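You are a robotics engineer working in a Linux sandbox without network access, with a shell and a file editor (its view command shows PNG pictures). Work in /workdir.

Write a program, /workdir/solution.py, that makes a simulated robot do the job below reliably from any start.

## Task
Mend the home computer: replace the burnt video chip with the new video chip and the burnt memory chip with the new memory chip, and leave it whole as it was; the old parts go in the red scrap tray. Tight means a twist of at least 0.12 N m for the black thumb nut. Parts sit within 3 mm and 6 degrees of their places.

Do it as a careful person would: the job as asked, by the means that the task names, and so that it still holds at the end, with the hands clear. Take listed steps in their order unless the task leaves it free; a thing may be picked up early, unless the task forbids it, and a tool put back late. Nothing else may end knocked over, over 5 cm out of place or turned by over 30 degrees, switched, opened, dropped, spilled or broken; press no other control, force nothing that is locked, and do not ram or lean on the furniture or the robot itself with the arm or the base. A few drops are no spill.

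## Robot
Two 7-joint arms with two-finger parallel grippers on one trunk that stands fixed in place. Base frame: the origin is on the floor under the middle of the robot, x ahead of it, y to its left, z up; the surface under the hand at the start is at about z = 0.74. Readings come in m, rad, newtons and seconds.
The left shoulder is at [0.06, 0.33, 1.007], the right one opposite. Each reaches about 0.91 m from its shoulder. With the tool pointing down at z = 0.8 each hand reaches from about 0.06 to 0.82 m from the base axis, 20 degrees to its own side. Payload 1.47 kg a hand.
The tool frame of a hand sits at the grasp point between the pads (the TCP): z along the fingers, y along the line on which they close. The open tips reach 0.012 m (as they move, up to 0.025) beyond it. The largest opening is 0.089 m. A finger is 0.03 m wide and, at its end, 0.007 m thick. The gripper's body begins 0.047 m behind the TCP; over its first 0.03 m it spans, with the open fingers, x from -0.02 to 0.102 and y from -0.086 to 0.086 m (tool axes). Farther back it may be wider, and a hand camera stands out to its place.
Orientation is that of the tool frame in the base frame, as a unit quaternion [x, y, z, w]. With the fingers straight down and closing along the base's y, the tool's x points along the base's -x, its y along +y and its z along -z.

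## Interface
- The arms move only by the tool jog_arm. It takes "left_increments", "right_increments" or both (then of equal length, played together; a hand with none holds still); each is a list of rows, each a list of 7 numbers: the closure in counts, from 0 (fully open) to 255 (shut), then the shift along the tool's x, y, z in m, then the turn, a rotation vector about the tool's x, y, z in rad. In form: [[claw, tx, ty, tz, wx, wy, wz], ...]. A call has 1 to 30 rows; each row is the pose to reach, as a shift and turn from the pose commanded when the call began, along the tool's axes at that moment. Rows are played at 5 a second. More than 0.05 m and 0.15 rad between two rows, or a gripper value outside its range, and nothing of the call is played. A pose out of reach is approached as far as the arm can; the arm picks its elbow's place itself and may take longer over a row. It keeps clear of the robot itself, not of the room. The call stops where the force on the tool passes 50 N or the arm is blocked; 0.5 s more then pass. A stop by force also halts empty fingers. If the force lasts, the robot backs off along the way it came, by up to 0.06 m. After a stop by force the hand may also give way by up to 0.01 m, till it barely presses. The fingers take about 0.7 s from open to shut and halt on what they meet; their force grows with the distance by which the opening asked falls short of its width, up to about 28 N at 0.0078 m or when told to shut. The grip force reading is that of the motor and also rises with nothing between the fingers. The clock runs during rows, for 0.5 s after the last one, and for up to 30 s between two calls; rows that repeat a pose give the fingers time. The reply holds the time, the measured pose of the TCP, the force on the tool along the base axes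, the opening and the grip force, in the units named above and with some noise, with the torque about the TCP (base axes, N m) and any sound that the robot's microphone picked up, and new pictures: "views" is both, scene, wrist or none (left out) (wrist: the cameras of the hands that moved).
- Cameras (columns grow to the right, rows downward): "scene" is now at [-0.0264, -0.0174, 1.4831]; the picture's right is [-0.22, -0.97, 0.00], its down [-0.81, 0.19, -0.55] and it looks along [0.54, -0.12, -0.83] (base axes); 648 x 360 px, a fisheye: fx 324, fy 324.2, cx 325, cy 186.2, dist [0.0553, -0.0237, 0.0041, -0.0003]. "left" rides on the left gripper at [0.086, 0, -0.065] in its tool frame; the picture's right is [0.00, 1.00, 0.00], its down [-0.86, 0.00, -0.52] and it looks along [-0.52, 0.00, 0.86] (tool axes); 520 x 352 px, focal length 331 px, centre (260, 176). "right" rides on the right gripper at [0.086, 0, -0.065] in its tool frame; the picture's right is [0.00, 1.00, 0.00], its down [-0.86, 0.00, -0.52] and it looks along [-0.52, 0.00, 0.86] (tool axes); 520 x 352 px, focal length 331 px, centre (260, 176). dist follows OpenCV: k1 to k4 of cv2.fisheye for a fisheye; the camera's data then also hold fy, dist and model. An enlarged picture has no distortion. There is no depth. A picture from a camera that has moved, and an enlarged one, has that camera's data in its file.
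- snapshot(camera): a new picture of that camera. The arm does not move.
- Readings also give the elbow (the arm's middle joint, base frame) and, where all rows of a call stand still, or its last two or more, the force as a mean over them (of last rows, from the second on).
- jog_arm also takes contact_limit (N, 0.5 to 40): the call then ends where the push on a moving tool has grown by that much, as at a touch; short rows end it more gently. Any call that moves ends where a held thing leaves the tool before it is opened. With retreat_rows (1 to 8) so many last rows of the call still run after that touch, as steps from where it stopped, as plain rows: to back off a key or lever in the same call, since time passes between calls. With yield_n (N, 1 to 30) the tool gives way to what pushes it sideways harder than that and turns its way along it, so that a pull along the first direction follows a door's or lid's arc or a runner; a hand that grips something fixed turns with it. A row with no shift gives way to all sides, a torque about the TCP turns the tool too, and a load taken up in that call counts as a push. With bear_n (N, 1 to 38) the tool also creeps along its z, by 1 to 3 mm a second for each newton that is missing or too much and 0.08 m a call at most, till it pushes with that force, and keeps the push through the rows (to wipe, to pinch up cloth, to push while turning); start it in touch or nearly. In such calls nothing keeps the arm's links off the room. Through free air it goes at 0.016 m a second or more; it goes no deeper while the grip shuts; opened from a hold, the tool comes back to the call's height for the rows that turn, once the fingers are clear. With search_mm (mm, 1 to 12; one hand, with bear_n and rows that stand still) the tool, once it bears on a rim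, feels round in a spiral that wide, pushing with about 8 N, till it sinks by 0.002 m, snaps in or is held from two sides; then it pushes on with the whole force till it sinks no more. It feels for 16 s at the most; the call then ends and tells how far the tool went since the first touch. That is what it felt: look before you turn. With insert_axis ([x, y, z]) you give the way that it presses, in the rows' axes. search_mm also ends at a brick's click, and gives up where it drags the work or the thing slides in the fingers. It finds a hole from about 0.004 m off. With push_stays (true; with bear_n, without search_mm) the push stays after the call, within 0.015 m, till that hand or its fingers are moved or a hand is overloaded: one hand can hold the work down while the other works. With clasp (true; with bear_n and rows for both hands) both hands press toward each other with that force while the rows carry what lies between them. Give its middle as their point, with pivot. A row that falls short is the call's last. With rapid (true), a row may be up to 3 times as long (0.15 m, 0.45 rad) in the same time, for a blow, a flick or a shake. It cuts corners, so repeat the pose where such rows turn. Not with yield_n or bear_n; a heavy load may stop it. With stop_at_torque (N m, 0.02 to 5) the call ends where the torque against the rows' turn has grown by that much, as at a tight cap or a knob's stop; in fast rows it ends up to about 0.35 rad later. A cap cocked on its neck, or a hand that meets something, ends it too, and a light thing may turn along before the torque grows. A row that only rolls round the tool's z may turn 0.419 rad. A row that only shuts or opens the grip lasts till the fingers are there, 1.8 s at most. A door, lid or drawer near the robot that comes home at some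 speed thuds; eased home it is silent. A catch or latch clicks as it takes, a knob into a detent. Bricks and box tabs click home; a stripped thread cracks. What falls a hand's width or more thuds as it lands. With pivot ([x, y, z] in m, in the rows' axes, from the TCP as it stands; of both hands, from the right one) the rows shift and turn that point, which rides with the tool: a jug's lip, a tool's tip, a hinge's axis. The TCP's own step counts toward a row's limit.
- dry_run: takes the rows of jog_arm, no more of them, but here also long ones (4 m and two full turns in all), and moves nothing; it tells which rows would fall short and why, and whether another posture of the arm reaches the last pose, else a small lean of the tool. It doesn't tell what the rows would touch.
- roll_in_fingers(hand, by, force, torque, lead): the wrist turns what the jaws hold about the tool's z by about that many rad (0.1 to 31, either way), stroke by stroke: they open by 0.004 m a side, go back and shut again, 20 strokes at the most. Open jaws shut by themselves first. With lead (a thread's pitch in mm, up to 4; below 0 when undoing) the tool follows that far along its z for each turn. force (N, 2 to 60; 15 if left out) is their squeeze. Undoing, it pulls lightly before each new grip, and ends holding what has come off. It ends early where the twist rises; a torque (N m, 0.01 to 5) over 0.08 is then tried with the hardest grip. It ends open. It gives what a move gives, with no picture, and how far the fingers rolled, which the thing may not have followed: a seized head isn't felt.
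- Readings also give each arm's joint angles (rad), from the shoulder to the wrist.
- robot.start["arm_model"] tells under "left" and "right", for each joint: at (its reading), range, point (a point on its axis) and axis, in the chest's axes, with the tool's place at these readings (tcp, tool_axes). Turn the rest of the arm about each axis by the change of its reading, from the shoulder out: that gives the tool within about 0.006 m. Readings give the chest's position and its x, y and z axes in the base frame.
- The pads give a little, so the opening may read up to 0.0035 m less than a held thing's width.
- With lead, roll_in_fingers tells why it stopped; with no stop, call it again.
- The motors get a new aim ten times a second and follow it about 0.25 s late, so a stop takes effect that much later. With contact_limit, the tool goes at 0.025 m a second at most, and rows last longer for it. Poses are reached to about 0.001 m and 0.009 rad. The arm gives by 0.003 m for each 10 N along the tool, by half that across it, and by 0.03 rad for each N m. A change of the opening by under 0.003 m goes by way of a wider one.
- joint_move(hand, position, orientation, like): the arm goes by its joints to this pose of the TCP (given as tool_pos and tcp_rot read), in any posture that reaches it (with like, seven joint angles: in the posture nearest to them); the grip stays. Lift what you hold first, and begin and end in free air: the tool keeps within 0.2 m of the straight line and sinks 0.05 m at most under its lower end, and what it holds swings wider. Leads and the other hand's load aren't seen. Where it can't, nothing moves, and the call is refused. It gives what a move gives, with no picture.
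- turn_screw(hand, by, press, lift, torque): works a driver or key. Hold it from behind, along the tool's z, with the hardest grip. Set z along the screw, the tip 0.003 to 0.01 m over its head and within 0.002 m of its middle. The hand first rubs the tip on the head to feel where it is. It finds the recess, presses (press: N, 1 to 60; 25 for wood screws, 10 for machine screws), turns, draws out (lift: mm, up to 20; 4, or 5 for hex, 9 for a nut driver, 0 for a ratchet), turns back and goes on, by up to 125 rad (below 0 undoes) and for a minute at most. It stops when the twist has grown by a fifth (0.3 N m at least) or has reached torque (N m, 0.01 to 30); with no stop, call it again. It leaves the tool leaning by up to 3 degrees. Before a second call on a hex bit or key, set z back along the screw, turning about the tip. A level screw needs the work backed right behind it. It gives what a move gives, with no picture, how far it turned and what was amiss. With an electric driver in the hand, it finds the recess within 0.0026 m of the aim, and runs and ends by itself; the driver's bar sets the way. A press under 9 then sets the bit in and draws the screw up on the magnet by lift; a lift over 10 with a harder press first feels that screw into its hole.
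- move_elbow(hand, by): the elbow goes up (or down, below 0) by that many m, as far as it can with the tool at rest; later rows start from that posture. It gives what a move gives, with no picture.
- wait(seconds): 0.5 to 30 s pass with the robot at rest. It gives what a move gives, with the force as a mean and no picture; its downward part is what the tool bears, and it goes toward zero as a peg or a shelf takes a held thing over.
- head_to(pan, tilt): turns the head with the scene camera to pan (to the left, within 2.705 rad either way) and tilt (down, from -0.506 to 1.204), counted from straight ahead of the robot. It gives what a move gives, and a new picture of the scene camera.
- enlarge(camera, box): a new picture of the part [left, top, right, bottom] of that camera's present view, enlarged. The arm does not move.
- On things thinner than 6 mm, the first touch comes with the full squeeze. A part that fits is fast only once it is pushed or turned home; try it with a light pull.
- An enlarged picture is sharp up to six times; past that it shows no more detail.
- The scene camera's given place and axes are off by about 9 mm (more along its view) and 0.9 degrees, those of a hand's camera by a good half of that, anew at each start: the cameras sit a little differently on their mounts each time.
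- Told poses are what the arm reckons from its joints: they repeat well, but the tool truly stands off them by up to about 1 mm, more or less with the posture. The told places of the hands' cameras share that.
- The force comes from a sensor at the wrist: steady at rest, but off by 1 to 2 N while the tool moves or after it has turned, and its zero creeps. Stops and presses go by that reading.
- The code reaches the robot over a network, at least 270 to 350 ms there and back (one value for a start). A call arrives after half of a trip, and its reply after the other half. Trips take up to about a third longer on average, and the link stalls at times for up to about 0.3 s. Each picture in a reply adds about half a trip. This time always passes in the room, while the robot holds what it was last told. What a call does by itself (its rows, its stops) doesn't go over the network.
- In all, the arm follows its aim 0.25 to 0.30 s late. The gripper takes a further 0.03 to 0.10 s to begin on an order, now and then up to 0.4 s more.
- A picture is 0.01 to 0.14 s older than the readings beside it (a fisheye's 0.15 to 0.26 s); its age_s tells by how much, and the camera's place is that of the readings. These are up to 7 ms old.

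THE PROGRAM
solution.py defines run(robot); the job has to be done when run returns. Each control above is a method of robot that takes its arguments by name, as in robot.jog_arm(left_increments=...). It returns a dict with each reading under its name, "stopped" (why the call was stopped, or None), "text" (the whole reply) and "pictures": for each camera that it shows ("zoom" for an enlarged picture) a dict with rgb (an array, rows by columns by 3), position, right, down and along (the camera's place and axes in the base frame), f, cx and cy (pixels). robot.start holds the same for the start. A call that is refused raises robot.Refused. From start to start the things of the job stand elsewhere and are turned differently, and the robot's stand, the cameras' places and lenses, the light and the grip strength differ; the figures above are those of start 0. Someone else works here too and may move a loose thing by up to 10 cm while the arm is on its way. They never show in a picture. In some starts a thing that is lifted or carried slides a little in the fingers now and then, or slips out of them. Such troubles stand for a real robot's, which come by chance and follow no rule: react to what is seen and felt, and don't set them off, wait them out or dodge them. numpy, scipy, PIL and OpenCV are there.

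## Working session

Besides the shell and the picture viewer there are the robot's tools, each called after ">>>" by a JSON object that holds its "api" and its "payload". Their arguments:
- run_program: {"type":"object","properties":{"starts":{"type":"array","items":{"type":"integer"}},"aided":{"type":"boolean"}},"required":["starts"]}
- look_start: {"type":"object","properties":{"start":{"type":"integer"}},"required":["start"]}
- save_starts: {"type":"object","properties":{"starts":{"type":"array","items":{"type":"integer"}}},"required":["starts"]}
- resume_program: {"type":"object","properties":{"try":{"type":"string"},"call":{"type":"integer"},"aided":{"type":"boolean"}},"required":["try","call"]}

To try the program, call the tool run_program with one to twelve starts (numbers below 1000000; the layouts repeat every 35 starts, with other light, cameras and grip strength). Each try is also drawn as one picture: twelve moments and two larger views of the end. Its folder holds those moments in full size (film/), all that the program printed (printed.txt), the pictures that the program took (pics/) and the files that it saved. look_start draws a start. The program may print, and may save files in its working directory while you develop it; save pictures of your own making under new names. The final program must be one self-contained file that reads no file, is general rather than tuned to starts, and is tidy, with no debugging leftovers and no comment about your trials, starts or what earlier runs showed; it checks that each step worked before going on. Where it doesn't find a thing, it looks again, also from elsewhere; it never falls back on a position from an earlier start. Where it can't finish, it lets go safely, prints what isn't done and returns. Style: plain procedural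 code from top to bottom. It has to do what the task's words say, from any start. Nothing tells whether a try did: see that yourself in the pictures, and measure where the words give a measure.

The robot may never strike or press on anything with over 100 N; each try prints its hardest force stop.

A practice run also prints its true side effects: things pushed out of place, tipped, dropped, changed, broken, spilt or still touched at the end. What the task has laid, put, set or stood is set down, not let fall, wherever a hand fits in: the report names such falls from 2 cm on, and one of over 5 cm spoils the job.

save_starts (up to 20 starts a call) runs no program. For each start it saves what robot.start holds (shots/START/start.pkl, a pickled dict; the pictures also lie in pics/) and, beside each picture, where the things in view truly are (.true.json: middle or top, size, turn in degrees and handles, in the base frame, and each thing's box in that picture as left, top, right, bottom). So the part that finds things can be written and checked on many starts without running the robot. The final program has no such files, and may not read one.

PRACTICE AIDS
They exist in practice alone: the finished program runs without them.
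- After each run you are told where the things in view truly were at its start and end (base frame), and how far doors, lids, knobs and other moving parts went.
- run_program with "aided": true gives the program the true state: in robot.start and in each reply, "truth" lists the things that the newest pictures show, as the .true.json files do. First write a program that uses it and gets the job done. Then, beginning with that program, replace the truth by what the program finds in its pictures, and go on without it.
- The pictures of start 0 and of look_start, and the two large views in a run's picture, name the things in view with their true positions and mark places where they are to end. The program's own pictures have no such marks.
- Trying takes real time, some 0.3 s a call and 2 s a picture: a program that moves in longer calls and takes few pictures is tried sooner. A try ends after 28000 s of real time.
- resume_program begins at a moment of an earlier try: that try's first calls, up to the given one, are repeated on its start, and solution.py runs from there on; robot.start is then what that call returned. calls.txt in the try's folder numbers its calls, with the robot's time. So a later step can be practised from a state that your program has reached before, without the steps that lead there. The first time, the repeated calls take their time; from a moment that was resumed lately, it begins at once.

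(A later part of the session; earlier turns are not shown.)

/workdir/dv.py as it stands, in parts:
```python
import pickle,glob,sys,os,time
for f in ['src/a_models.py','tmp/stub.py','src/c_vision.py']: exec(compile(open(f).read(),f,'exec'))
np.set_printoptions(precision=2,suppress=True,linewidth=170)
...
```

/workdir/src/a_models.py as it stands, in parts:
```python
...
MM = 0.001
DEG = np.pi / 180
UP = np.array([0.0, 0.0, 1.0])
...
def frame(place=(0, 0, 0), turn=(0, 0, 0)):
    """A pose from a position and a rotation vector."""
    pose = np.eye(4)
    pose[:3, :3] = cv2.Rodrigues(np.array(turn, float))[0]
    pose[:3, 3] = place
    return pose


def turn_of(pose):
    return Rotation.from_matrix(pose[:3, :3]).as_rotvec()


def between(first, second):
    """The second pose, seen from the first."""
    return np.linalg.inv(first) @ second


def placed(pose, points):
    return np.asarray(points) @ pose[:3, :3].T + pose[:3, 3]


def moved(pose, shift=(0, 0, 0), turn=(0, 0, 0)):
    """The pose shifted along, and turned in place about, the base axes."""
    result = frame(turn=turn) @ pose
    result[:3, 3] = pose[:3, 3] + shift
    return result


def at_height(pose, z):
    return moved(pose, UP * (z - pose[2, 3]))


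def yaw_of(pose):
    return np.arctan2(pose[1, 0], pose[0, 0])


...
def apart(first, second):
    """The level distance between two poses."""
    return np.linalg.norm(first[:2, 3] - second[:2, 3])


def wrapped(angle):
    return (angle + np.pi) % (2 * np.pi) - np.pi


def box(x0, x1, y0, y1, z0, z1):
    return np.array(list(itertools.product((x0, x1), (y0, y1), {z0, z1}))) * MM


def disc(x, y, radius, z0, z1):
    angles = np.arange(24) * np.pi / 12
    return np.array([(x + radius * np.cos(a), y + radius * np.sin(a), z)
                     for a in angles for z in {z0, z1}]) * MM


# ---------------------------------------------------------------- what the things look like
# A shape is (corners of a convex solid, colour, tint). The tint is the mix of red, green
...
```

```bash
cd /workdir && python3 - <<'EOF'
s=open('src/a_models.py').read()
head=s[:s.index('# ---------------------------------------------------------------- what the things look like')]
head=head.replace('''def box(x0''','''def pointing(place, yaw, lean=(0, 0, 0)):
    """A tool pose with the fingers down and the camera toward yaw, then leaned over."""
    return frame(place, lean) @ frame(turn=UP * yaw) @ frame(turn=(np.pi, 0, 0))


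def yaw_and_lean(pose):
    """The yaw and the lean from which pointing() makes this tool pose."""
    axis = np.array([pose[1, 2], -pose[0, 2], 0])
    lean = axis * np.arccos(np.clip(-pose[2, 2], -1, 1)) / (np.linalg.norm(axis) + 1e-12)
    return yaw_of(frame(turn=-lean) @ pose), lean


def angle_between(first, second):
    return np.arccos(np.clip(((first[:3, :3] * second[:3, :3]).sum() - 1) / 2, -1, 1))


def box(x0''')
head+='''def lattice(corners, spacing):
    """Points that fill the box round the corners."""
    sides = [np.linspace(low, high, int(np.ceil((high - low) / spacing)) + 1)
             for low, high in zip(corners.min(axis=0), corners.max(axis=0))]
    return np.stack(np.meshgrid(*sides), axis=-1).reshape(-1, 3)


'''
body='''# ---------------------------------------------------------------- the things of the job
# A shape is (corners of a convex solid, colour, tint). The tint is the mix of red, green
# and blue in which its outline stands out; without one the outline is not measured.
# Shapes are listed from the bottom up.

BENCH, BLACK, WHITE, TIN = (135, 140, 140), (38, 38, 42), (215, 215, 215), (160, 160, 160)
YELLOW, SKY, LIME, PINK = (185, 150, 45), (75, 145, 200), (95, 170, 100), (190, 115, 150)
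GREEN, BLUE, RED, BROWN = (30, 85, 50), (45, 75, 150), (150, 38, 36), (115, 72, 45)
LIGHT, DARK = (0.3, 0.5, 0.2), (-0.3, -0.5, -0.2)
REDDER, BLUER, UNBLUE = (1.0, -1.0, 0.0), (0.0, -1.0, 1.0), (0.0, 0.0, -1.0)
STUDS = {"far left nut": (-62, 48), "far right nut": (62, 48), "near nut": (62, -48)}
VIDEO_SOCKET, MEMORY_SOCKET = (-4, 36), (-6, -35)
SHIELD_TOP, TRAY_FLOOR = 43, 4
THINGS = {}


def shifted(shapes, x, y, z):
    return [(points + np.array([x, y, z]) * MM, colour, tint) for points, colour, tint in shapes]


def chip_shapes(length, colour, burnt=False):
    half = length / 2
    shapes = [(box(0.5 - half, half - 0.5, -8, 8, 0, 5), (70, 72, 74), None),
              (box(-half, half, -7, 7, 4, 9), BLACK, None),
              (box(-0.29 * length, 0.395 * length, -5.1, 5.1, 9, 9), colour, LIGHT),
              (disc(3.6 - half, 0, 2.95, 9, 9), WHITE, LIGHT)]
    if burnt:
        for size, shade in ((7, BROWN), (5, (60, 48, 45))):
            blotch = disc(0, 0, size, 9, 9) * [length / 28, 1, 1]
            shapes.append((blotch + [0.08 * length * MM, 0, 0], shade, None))
    return shapes


def shield_shapes():
    shapes = [(box(-74, 74, -60, 60, 0, 31), TIN, None)]
    for x, y in itertools.product(range(-44, 41, 7), (-28, 28)):
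        shapes.append((box(x, x + 2.5, y - 10, y + 10, 31, 31), (60, 60, 60), DARK))
    shapes += [(disc(x, y, 3.5, 31, 31), (60, 60, 60), DARK) for x, y in STUDS.values()]
    return shapes + [(box(-20, 20, -2, 2, 31, 49), TIN, None)]


def nut_shapes():
    return [(disc(0, 0, 10, 0, 16), (26, 26, 29), DARK), (disc(0, 0, 8.5, 16, 16), BLACK, None),
            (disc(0, 0, 2.75, 16, 16), (12, 12, 12), DARK)]


def sink_shapes():
    fins = [(box(-19, 19, y - 0.95, y + 0.95, 18, 18), (140, 50, 42), (1.0, -0.5, 0.0))
            for y in range(-10, 11, 5)]
    return [(box(-19, 19, -11, 11, 4, 18), (75, 22, 18), None)] + fins


def clock_shapes():
    return [(box(-45, 45, -15, 15, 5, 6.6), BLUE, BLUER),
            (box(-37.5, -30.5, -10, 10, 6.6, 9.4), BLACK, UNBLUE),
            (box(-26.5, -19.5, -10, 10, 6.6, 9.4), BLACK, UNBLUE),
            (disc(30, 0, 6, 9.6, 9.6), (170, 170, 175), (1.0, 0.0, 0.0)),
            (box(-10, 14, -12, 12, 6.6, 15), BLACK, UNBLUE)]


def tray_shapes():
    rim = np.vstack([disc(x, y, 8, 22, 22) for x in (-54.5, 54.5) for y in (-37, 37)])
    return [(np.vstack([rim, rim * [1, 1, 0]]), RED, REDDER),
            (box(-57, 57, -39, 39, TRAY_FLOOR, TRAY_FLOOR), RED, None)]


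def computer_shapes():
    return ([(box(-82, 152, -76, 76, 0, 18), (160, 170, 155), None),
             (box(-78, 148, -72, 72, 12, 12), GREEN, None),
             (box(112, 144, 26, 68, 12, 30), TIN, None)]
            + shifted(chip_shapes(36, PINK), 114, -38, 13)
            + shifted(chip_shapes(36, LIME), 114, -2, 13)
            + shifted(chip_shapes(51, WHITE), -4, 1, 13)
            + [(disc(x, y, 4, 12, 55), (80, 85, 30), None) for x, y in STUDS.values()])


def shut_computer_shapes():
    nuts = [shape for x, y in STUDS.values() for shape in shifted(nut_shapes(), x, y, SHIELD_TOP)]
    return computer_shapes() + shifted(shield_shapes(), 0, 0, 12) + nuts


def add_thing(name, shapes):
    """Enter a thing; its pose is None till it is seen, and is sure once it is measured."""
    points = np.vstack([shape[0] for shape in shapes]) / MM
    (x0, y0, _), (x1, y1, top) = points.min(axis=0), points.max(axis=0)
    THINGS[name] = {"shapes": shapes, "bounds": box(x0, x1, y0, y1, 0, top), "top": top * MM,
                    "radius": np.linalg.norm(points[:, :2], axis=1).max() * MM,
                    "pose": None, "sure": False}


def add_part(name, shapes, hold, tips, seat, entry):
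    """Enter a part of the computer.

    hold is the box that the fingers take, with their tips that many mm above the foot.
    seat is its place in the computer; entry is how far above that it starts to go in.
    """
    add_thing(name, shapes)
    THINGS[name].update(hold=box(*hold), tips=tips * MM, seat=frame(np.array(seat) * MM),
                        entry=entry * MM, seated=False)


def list_things():
    THINGS.clear()
    add_thing("computer", computer_shapes())
    add_thing("scrap tray", tray_shapes())
    add_thing("chip pad", [(box(-36, 36, -38, 38, 0, 8), PINK, REDDER)])
    for name, stud in STUDS.items():
        add_part(name, nut_shapes(), (-10, 10, -10, 10, 0, 16), 3, (*stud, SHIELD_TOP), 11.6)
    add_part("shield", shield_shapes(), (-20, 20, -2, 2, 31, 49), 34.5, (0, 0, 12), 13)
    add_part("heat sink", sink_shapes(), (-19, 19, -11, 11, 4, 18), 7, (*VIDEO_SOCKET, 18), 4.8)
    add_part("clock board", clock_shapes(), (-10, 14, -12, 12, 6.6, 15), 8, (*MEMORY_SOCKET, 21), 4.8)
    for kind, length, colour, socket in (("video", 51, YELLOW, VIDEO_SOCKET),
                                         ("memory", 36, SKY, MEMORY_SOCKET)):
        for state in ("burnt", "new"):
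            add_part(f"{state} {kind} chip", chip_shapes(length, colour, state == "burnt"),
                     (-length / 2, length / 2, -8, 8, 2, 9), 5.2, (*socket, 13), 4.5)


def seat_of(name):
    return THINGS["computer"]["pose"] @ THINGS[name]["seat"]


'''
open('src/a_models.py','w').write(head+body)
EOF
cat > src/b_robot.py <<'EOF'
# ---------------------------------------------------------------- the robot and the room round it

SIDE = {"left": 1, "right": -1}
BENCH_Z = 0.74
ARM_LENGTH, WRIST_BACK, WRIST_ASIDE, WRIST_RANGE = 0.645, 0.247, 0.076, 2.8
FULL_OPENING, FINGER_HALF_WIDTH = 0.0889, 0.015
CAMERA_MOUNT = (0.086, 0, -0.065)
MAP_MIDDLE, MAP_REACH, MAP_CELL = np.array([0.6, 0, BENCH_Z]), 0.7, 2 * MM

READING = {}   # the newest readings
SOUNDS = []    # what the microphone has picked up
SHOULDER = {}  # per hand
AIM = {}       # per hand: the commanded pose
OPENING = {}   # per hand: the commanded opening
BIAS = {}      # per camera or hand: the shift that makes their told places agree
HELD = {}      # hand, name and grip (the pose in the tool frame) of the part being carried
PLAIN = {}     # "bench": a map of where the bench is bare


class Setback(Exception):
    """A step went wrong, but may be tried again."""


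def note(reply):
    READING.update(reply)
    SOUNDS.extend(line for line in reply["text"].splitlines() if line.startswith("heard"))
    return reply


def tool_of(hand):
    """The measured pose of the tool."""
    turn = Rotation.from_quat(READING[hand + "_tcp_rot"]).as_rotvec()
    return frame(READING[hand + "_tool_pos"] + BIAS[hand], turn)


def wrist_of(hand):
    """The angle of the last joint, counted so that it grows with the tool's yaw."""
    return SIDE[hand] * READING[hand + "_joint angles"][6]


def usual_yaw(hand):
    """The yaw that has the hand's camera on its inner side."""
    return -SIDE[hand] * np.pi / 2


def bearing(hand, pose):
    return np.arctan2(pose[1, 3] - SHOULDER[hand][1], pose[0, 3] - SHOULDER[hand][0])


def tip_reach(opening):
    """How far the fingertips stand out beyond the TCP."""
    return np.sqrt(0.055 ** 2 - (opening / 2 - 0.009) ** 2) - 0.030


def finger_blocks(opening):
    tip, half = tip_reach(opening) / MM, opening / 2 / MM
    return [box(-wide, wide, side * half, side * (half + thick), -47, tip - back)
            for side in (-1, 1) for wide, thick, back in ((15, 7, 0), (15, 13, 17), (16, 22, 42))]


def hand_points(opening):
    blocks = finger_blocks(opening) + [box(-20, 102, -86, 86, -55, -47), box(-45, 115, -50, 50, -85, -77)]
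    return np.vstack([lattice(block, 8 * MM) for block in blocks])


def spare_reach(hand, pose):
    """How much farther the arm could stretch with the tool in this pose."""
    way = pose[:3, 3] - WRIST_BACK * pose[:3, 2] - SHOULDER[hand]
    along = way @ pose[:3, 2]
    return ARM_LENGTH - np.hypot(np.sqrt(way @ way - along ** 2) - WRIST_ASIDE, along)


def in_reach(hand, pose):
    """The pose, leaned about the fingertips by as little as the arm needs to get there."""
    tips = placed(pose, UP * tip_reach(0))
    axis = np.array([np.sin(bearing(hand, pose)), -np.cos(bearing(hand, pose)), 0])
    step = frame(tips, axis * 0.5 * DEG) @ frame(-tips)
    while spare_reach(hand, pose) < 0 and pose[2, 2] < -0.4:
        pose = step @ pose
    return pose


def strain(hand, pose):
    """How awkward a pose is for the arm; infinite where it should not go."""
    yaw, lean = yaw_and_lean(pose)
    wrist = abs(wrapped(yaw - bearing(hand, pose) + 0.3 * SIDE[hand]))
    farthest = max(thing["pose"][0, 3] for thing in THINGS.values() if thing["pose"] is not None)
    beyond = placed(pose, box(-20, 110, -60, 60, -47, -47))[:, 0].max() - farthest
    if wrist > 2.65 or beyond > 0.09 or spare_reach(hand, pose) < 0:
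        return np.inf
    return np.linalg.norm(lean) + 0.05 * wrist ** 2 + 0.1 * at_rest(hand)


def rest_pose(hand):
    return pointing((0.30, 0.52 * SIDE[hand], 1.0), usual_yaw(hand))


def at_rest(hand):
    return apart(AIM[hand], rest_pose(hand)) < 0.02


def hand_for(pose):
    """The hand that is best placed to work at this pose."""
    if HELD:
        return HELD["hand"]
    return max(SIDE, key=lambda hand: min(spare_reach(hand, pointing(pose[:3, 3], 0)), 0.02)
               - 0.03 * at_rest(hand) + 0.01 * SIDE[hand] * pose[1, 3])


def cells(points):
    """The columns and rows of the maps at which these points lie."""
    last = 2 * round(MAP_REACH / MAP_CELL)
    return np.clip(np.round((points[:, :2] - MAP_MIDDLE[:2]) / MAP_CELL) + last // 2, 0, last).astype(np.int32)


def height_map(margin, without=None):
    """How high the known things stand over the bench, each grown sideways by margin."""
    heights = np.full((2 * round(MAP_REACH / MAP_CELL) + 1,) * 2, BENCH_Z, np.float32)
    for name, thing in THINGS.items():
        if thing["pose"] is not None and name not in (without, HELD.get("name")):
            layer = np.zeros_like(heights)
            for points, _, _ in thing["shapes"]:
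                corners = placed(thing["pose"], points)
                cv2.fillConvexPoly(layer, cv2.convexHull(cells(corners)), corners[:, 2].max())
            heights = np.maximum(heights, layer)
    size = 2 * round(margin / MAP_CELL) + 1
    return cv2.dilate(heights, cv2.getStructuringElement(cv2.MORPH_ELLIPSE, (size, size)))


def clearance(heights, pose, points):
    """How far the points, fixed to this pose, could sink before they touch anything."""
    points = placed(pose, points)
    columns, rows = cells(points).T
    return (points[:, 2] - heights[rows, columns]).min()


# ---------------------------------------------------------------- moving

def jog(robot, hand, rows, **options):
    """Play rows of (opening, shift, turn) and keep track of the commanded pose."""
    table = [[round(255 * max(1 - opening / FULL_OPENING, 0)), *map(float, shift), *map(float, turn)]
             for opening, shift, turn in rows]
    reply = note(robot.jog_arm(**{hand + "_increments": table}, **options))
    OPENING[hand], shift, turn = rows[-1]
    if "row's line" in reply["text"] and np.linalg.norm(turn) < 0.02 < 10 * np.linalg.norm(shift):
        way = AIM[hand][:3, :3] @ shift / np.linalg.norm(shift)
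        AIM[hand] = moved(AIM[hand], way * (way @ (tool_of(hand) - AIM[hand])[:3, 3]))
    elif reply["stopped"] or "out of reach" in reply["text"]:
        AIM[hand] = tool_of(hand)
    else:
        AIM[hand] = AIM[hand] @ frame(shift, turn)
        AIM[hand] = frame(AIM[hand][:3, 3], turn_of(AIM[hand]))
    if HELD.get("hand") == hand:
        check_hold(robot, hand, reply)
    return reply


def check_hold(robot, hand, reply):
    """Notice a part that has slipped out, and keep in mind where that was."""
    if "left the tool" in reply["text"]:
        note(robot.wait(seconds=1.0))
    if READING[hand + "_opening"] < 1.5 * MM:
        name, last = HELD["name"], tool_of(hand) @ HELD["grip"]
        fall = clearance(height_map(0), last, np.zeros((1, 3)))
        THINGS[name].update(pose=frame(last[:3, 3] - UP * fall, UP * yaw_of(last)), sure=False)
        HELD.clear()
        raise Setback(f"the {name} slipped out of the fingers")


def set_opening(robot, hand, opening):
    jog(robot, hand, [(opening, (0, 0, 0), (0, 0, 0))])


def path(hand, goal, stride):
    """Poses on the straight way to goal, turning the way that the last joint allows."""
    start = AIM[hand]
    (yaw, lean), (goal_yaw, goal_lean) = yaw_and_lean(start), yaw_and_lean(goal)
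    turn = wrapped(goal_yaw - yaw)
    wrist = wrist_of(hand) + turn - bearing(hand, goal) + bearing(hand, start)
    turn += wrapped(wrist) - wrist
    shift, tip = goal[:3, 3] - start[:3, 3], goal_lean - lean
    count = int(max(np.linalg.norm(shift) / stride, (abs(turn) + np.linalg.norm(tip)) / 0.145)) + 1
    return [pointing(start[:3, 3] + share * shift, yaw + share * turn, lean + share * tip)
            for share in np.arange(1, count + 1) / count]


def glide(robot, hand, goal, opening=None, **options):
    """Move straight to goal. Tells whether a touch, asked for by contact_limit, ended it."""
    opening = OPENING[hand] if opening is None else opening
    for _ in range(8):
        steps = [between(AIM[hand], pose) for pose in path(hand, goal, 0.025 if HELD else 0.045)]
        reply = jog(robot, hand, [(opening, step[:3, 3], turn_of(step)) for step in steps[:20]], **options)
        if reply["stopped"] and "left the tool" not in reply["text"]:
            if options:
                return True
            raise Setback(f"the {hand} arm was stopped: {reply['stopped']}")
        if len(steps) <= 20 and not reply["stopped"]:
            break
    if np.linalg.norm((tool_of(hand) - goal)[:3, 3]) > 0.01 or angle_between(tool_of(hand), goal) > 5 * DEG:
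        raise Setback(f"the {hand} arm did not get to its goal")
    return False


def settle(robot, hand, goal):
    """Take out what is left of the error after a move to goal."""
    tips = UP * tip_reach(0)
    for _ in range(3):
        now = tool_of(hand)
        if np.linalg.norm(placed(now, tips) - placed(goal, tips)) < 0.4 * MM and angle_between(now, goal) < 0.4 * DEG:
            break
        AIM[hand] = now
        glide(robot, hand, goal)
    AIM[hand] = goal


def travel(robot, hand, goal, opening=None):
    """Go up, across and down to goal, clear of all known things and of the other hand."""
    for other in SIDE:
        if other != hand and apart(goal, rest_pose(hand)) > 0.02:
            rest(robot, other)
    points = hand_points(READING[hand + "_opening"])
    if opening is not None:
        points = np.vstack([points, hand_points(opening)])
    if HELD.get("hand") == hand:
        points = np.vstack([points, placed(HELD["grip"], lattice(THINGS[HELD["name"]]["bounds"], 8 * MM))])
    heights = np.maximum(height_map(12 * MM), BENCH_Z + 15 * MM)
    start, goal = AIM[hand], in_reach(hand, goal)
    level = 12 * MM + max(pose[2, 3] - clearance(heights, pose, points)
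                          for pose in [start] + path(hand, goal, 0.01))
    if level > start[2, 3] + 2 * MM:
        glide(robot, hand, in_reach(hand, at_height(start, level)))
    if level > goal[2, 3] + 2 * MM:
        glide(robot, hand, in_reach(hand, at_height(goal, level)), opening)
    glide(robot, hand, goal, opening)


def rest(robot, hand):
    """Take an empty hand out of the way."""
    if not at_rest(hand):
        travel(robot, hand, rest_pose(hand))


def feel_down(robot, hand, depth, force):
    """Lower the tool by depth at the most; tells whether it met that force."""
    return glide(robot, hand, moved(AIM[hand], -UP * depth), contact_limit=force)


EOF
```

```text
(no output)
```

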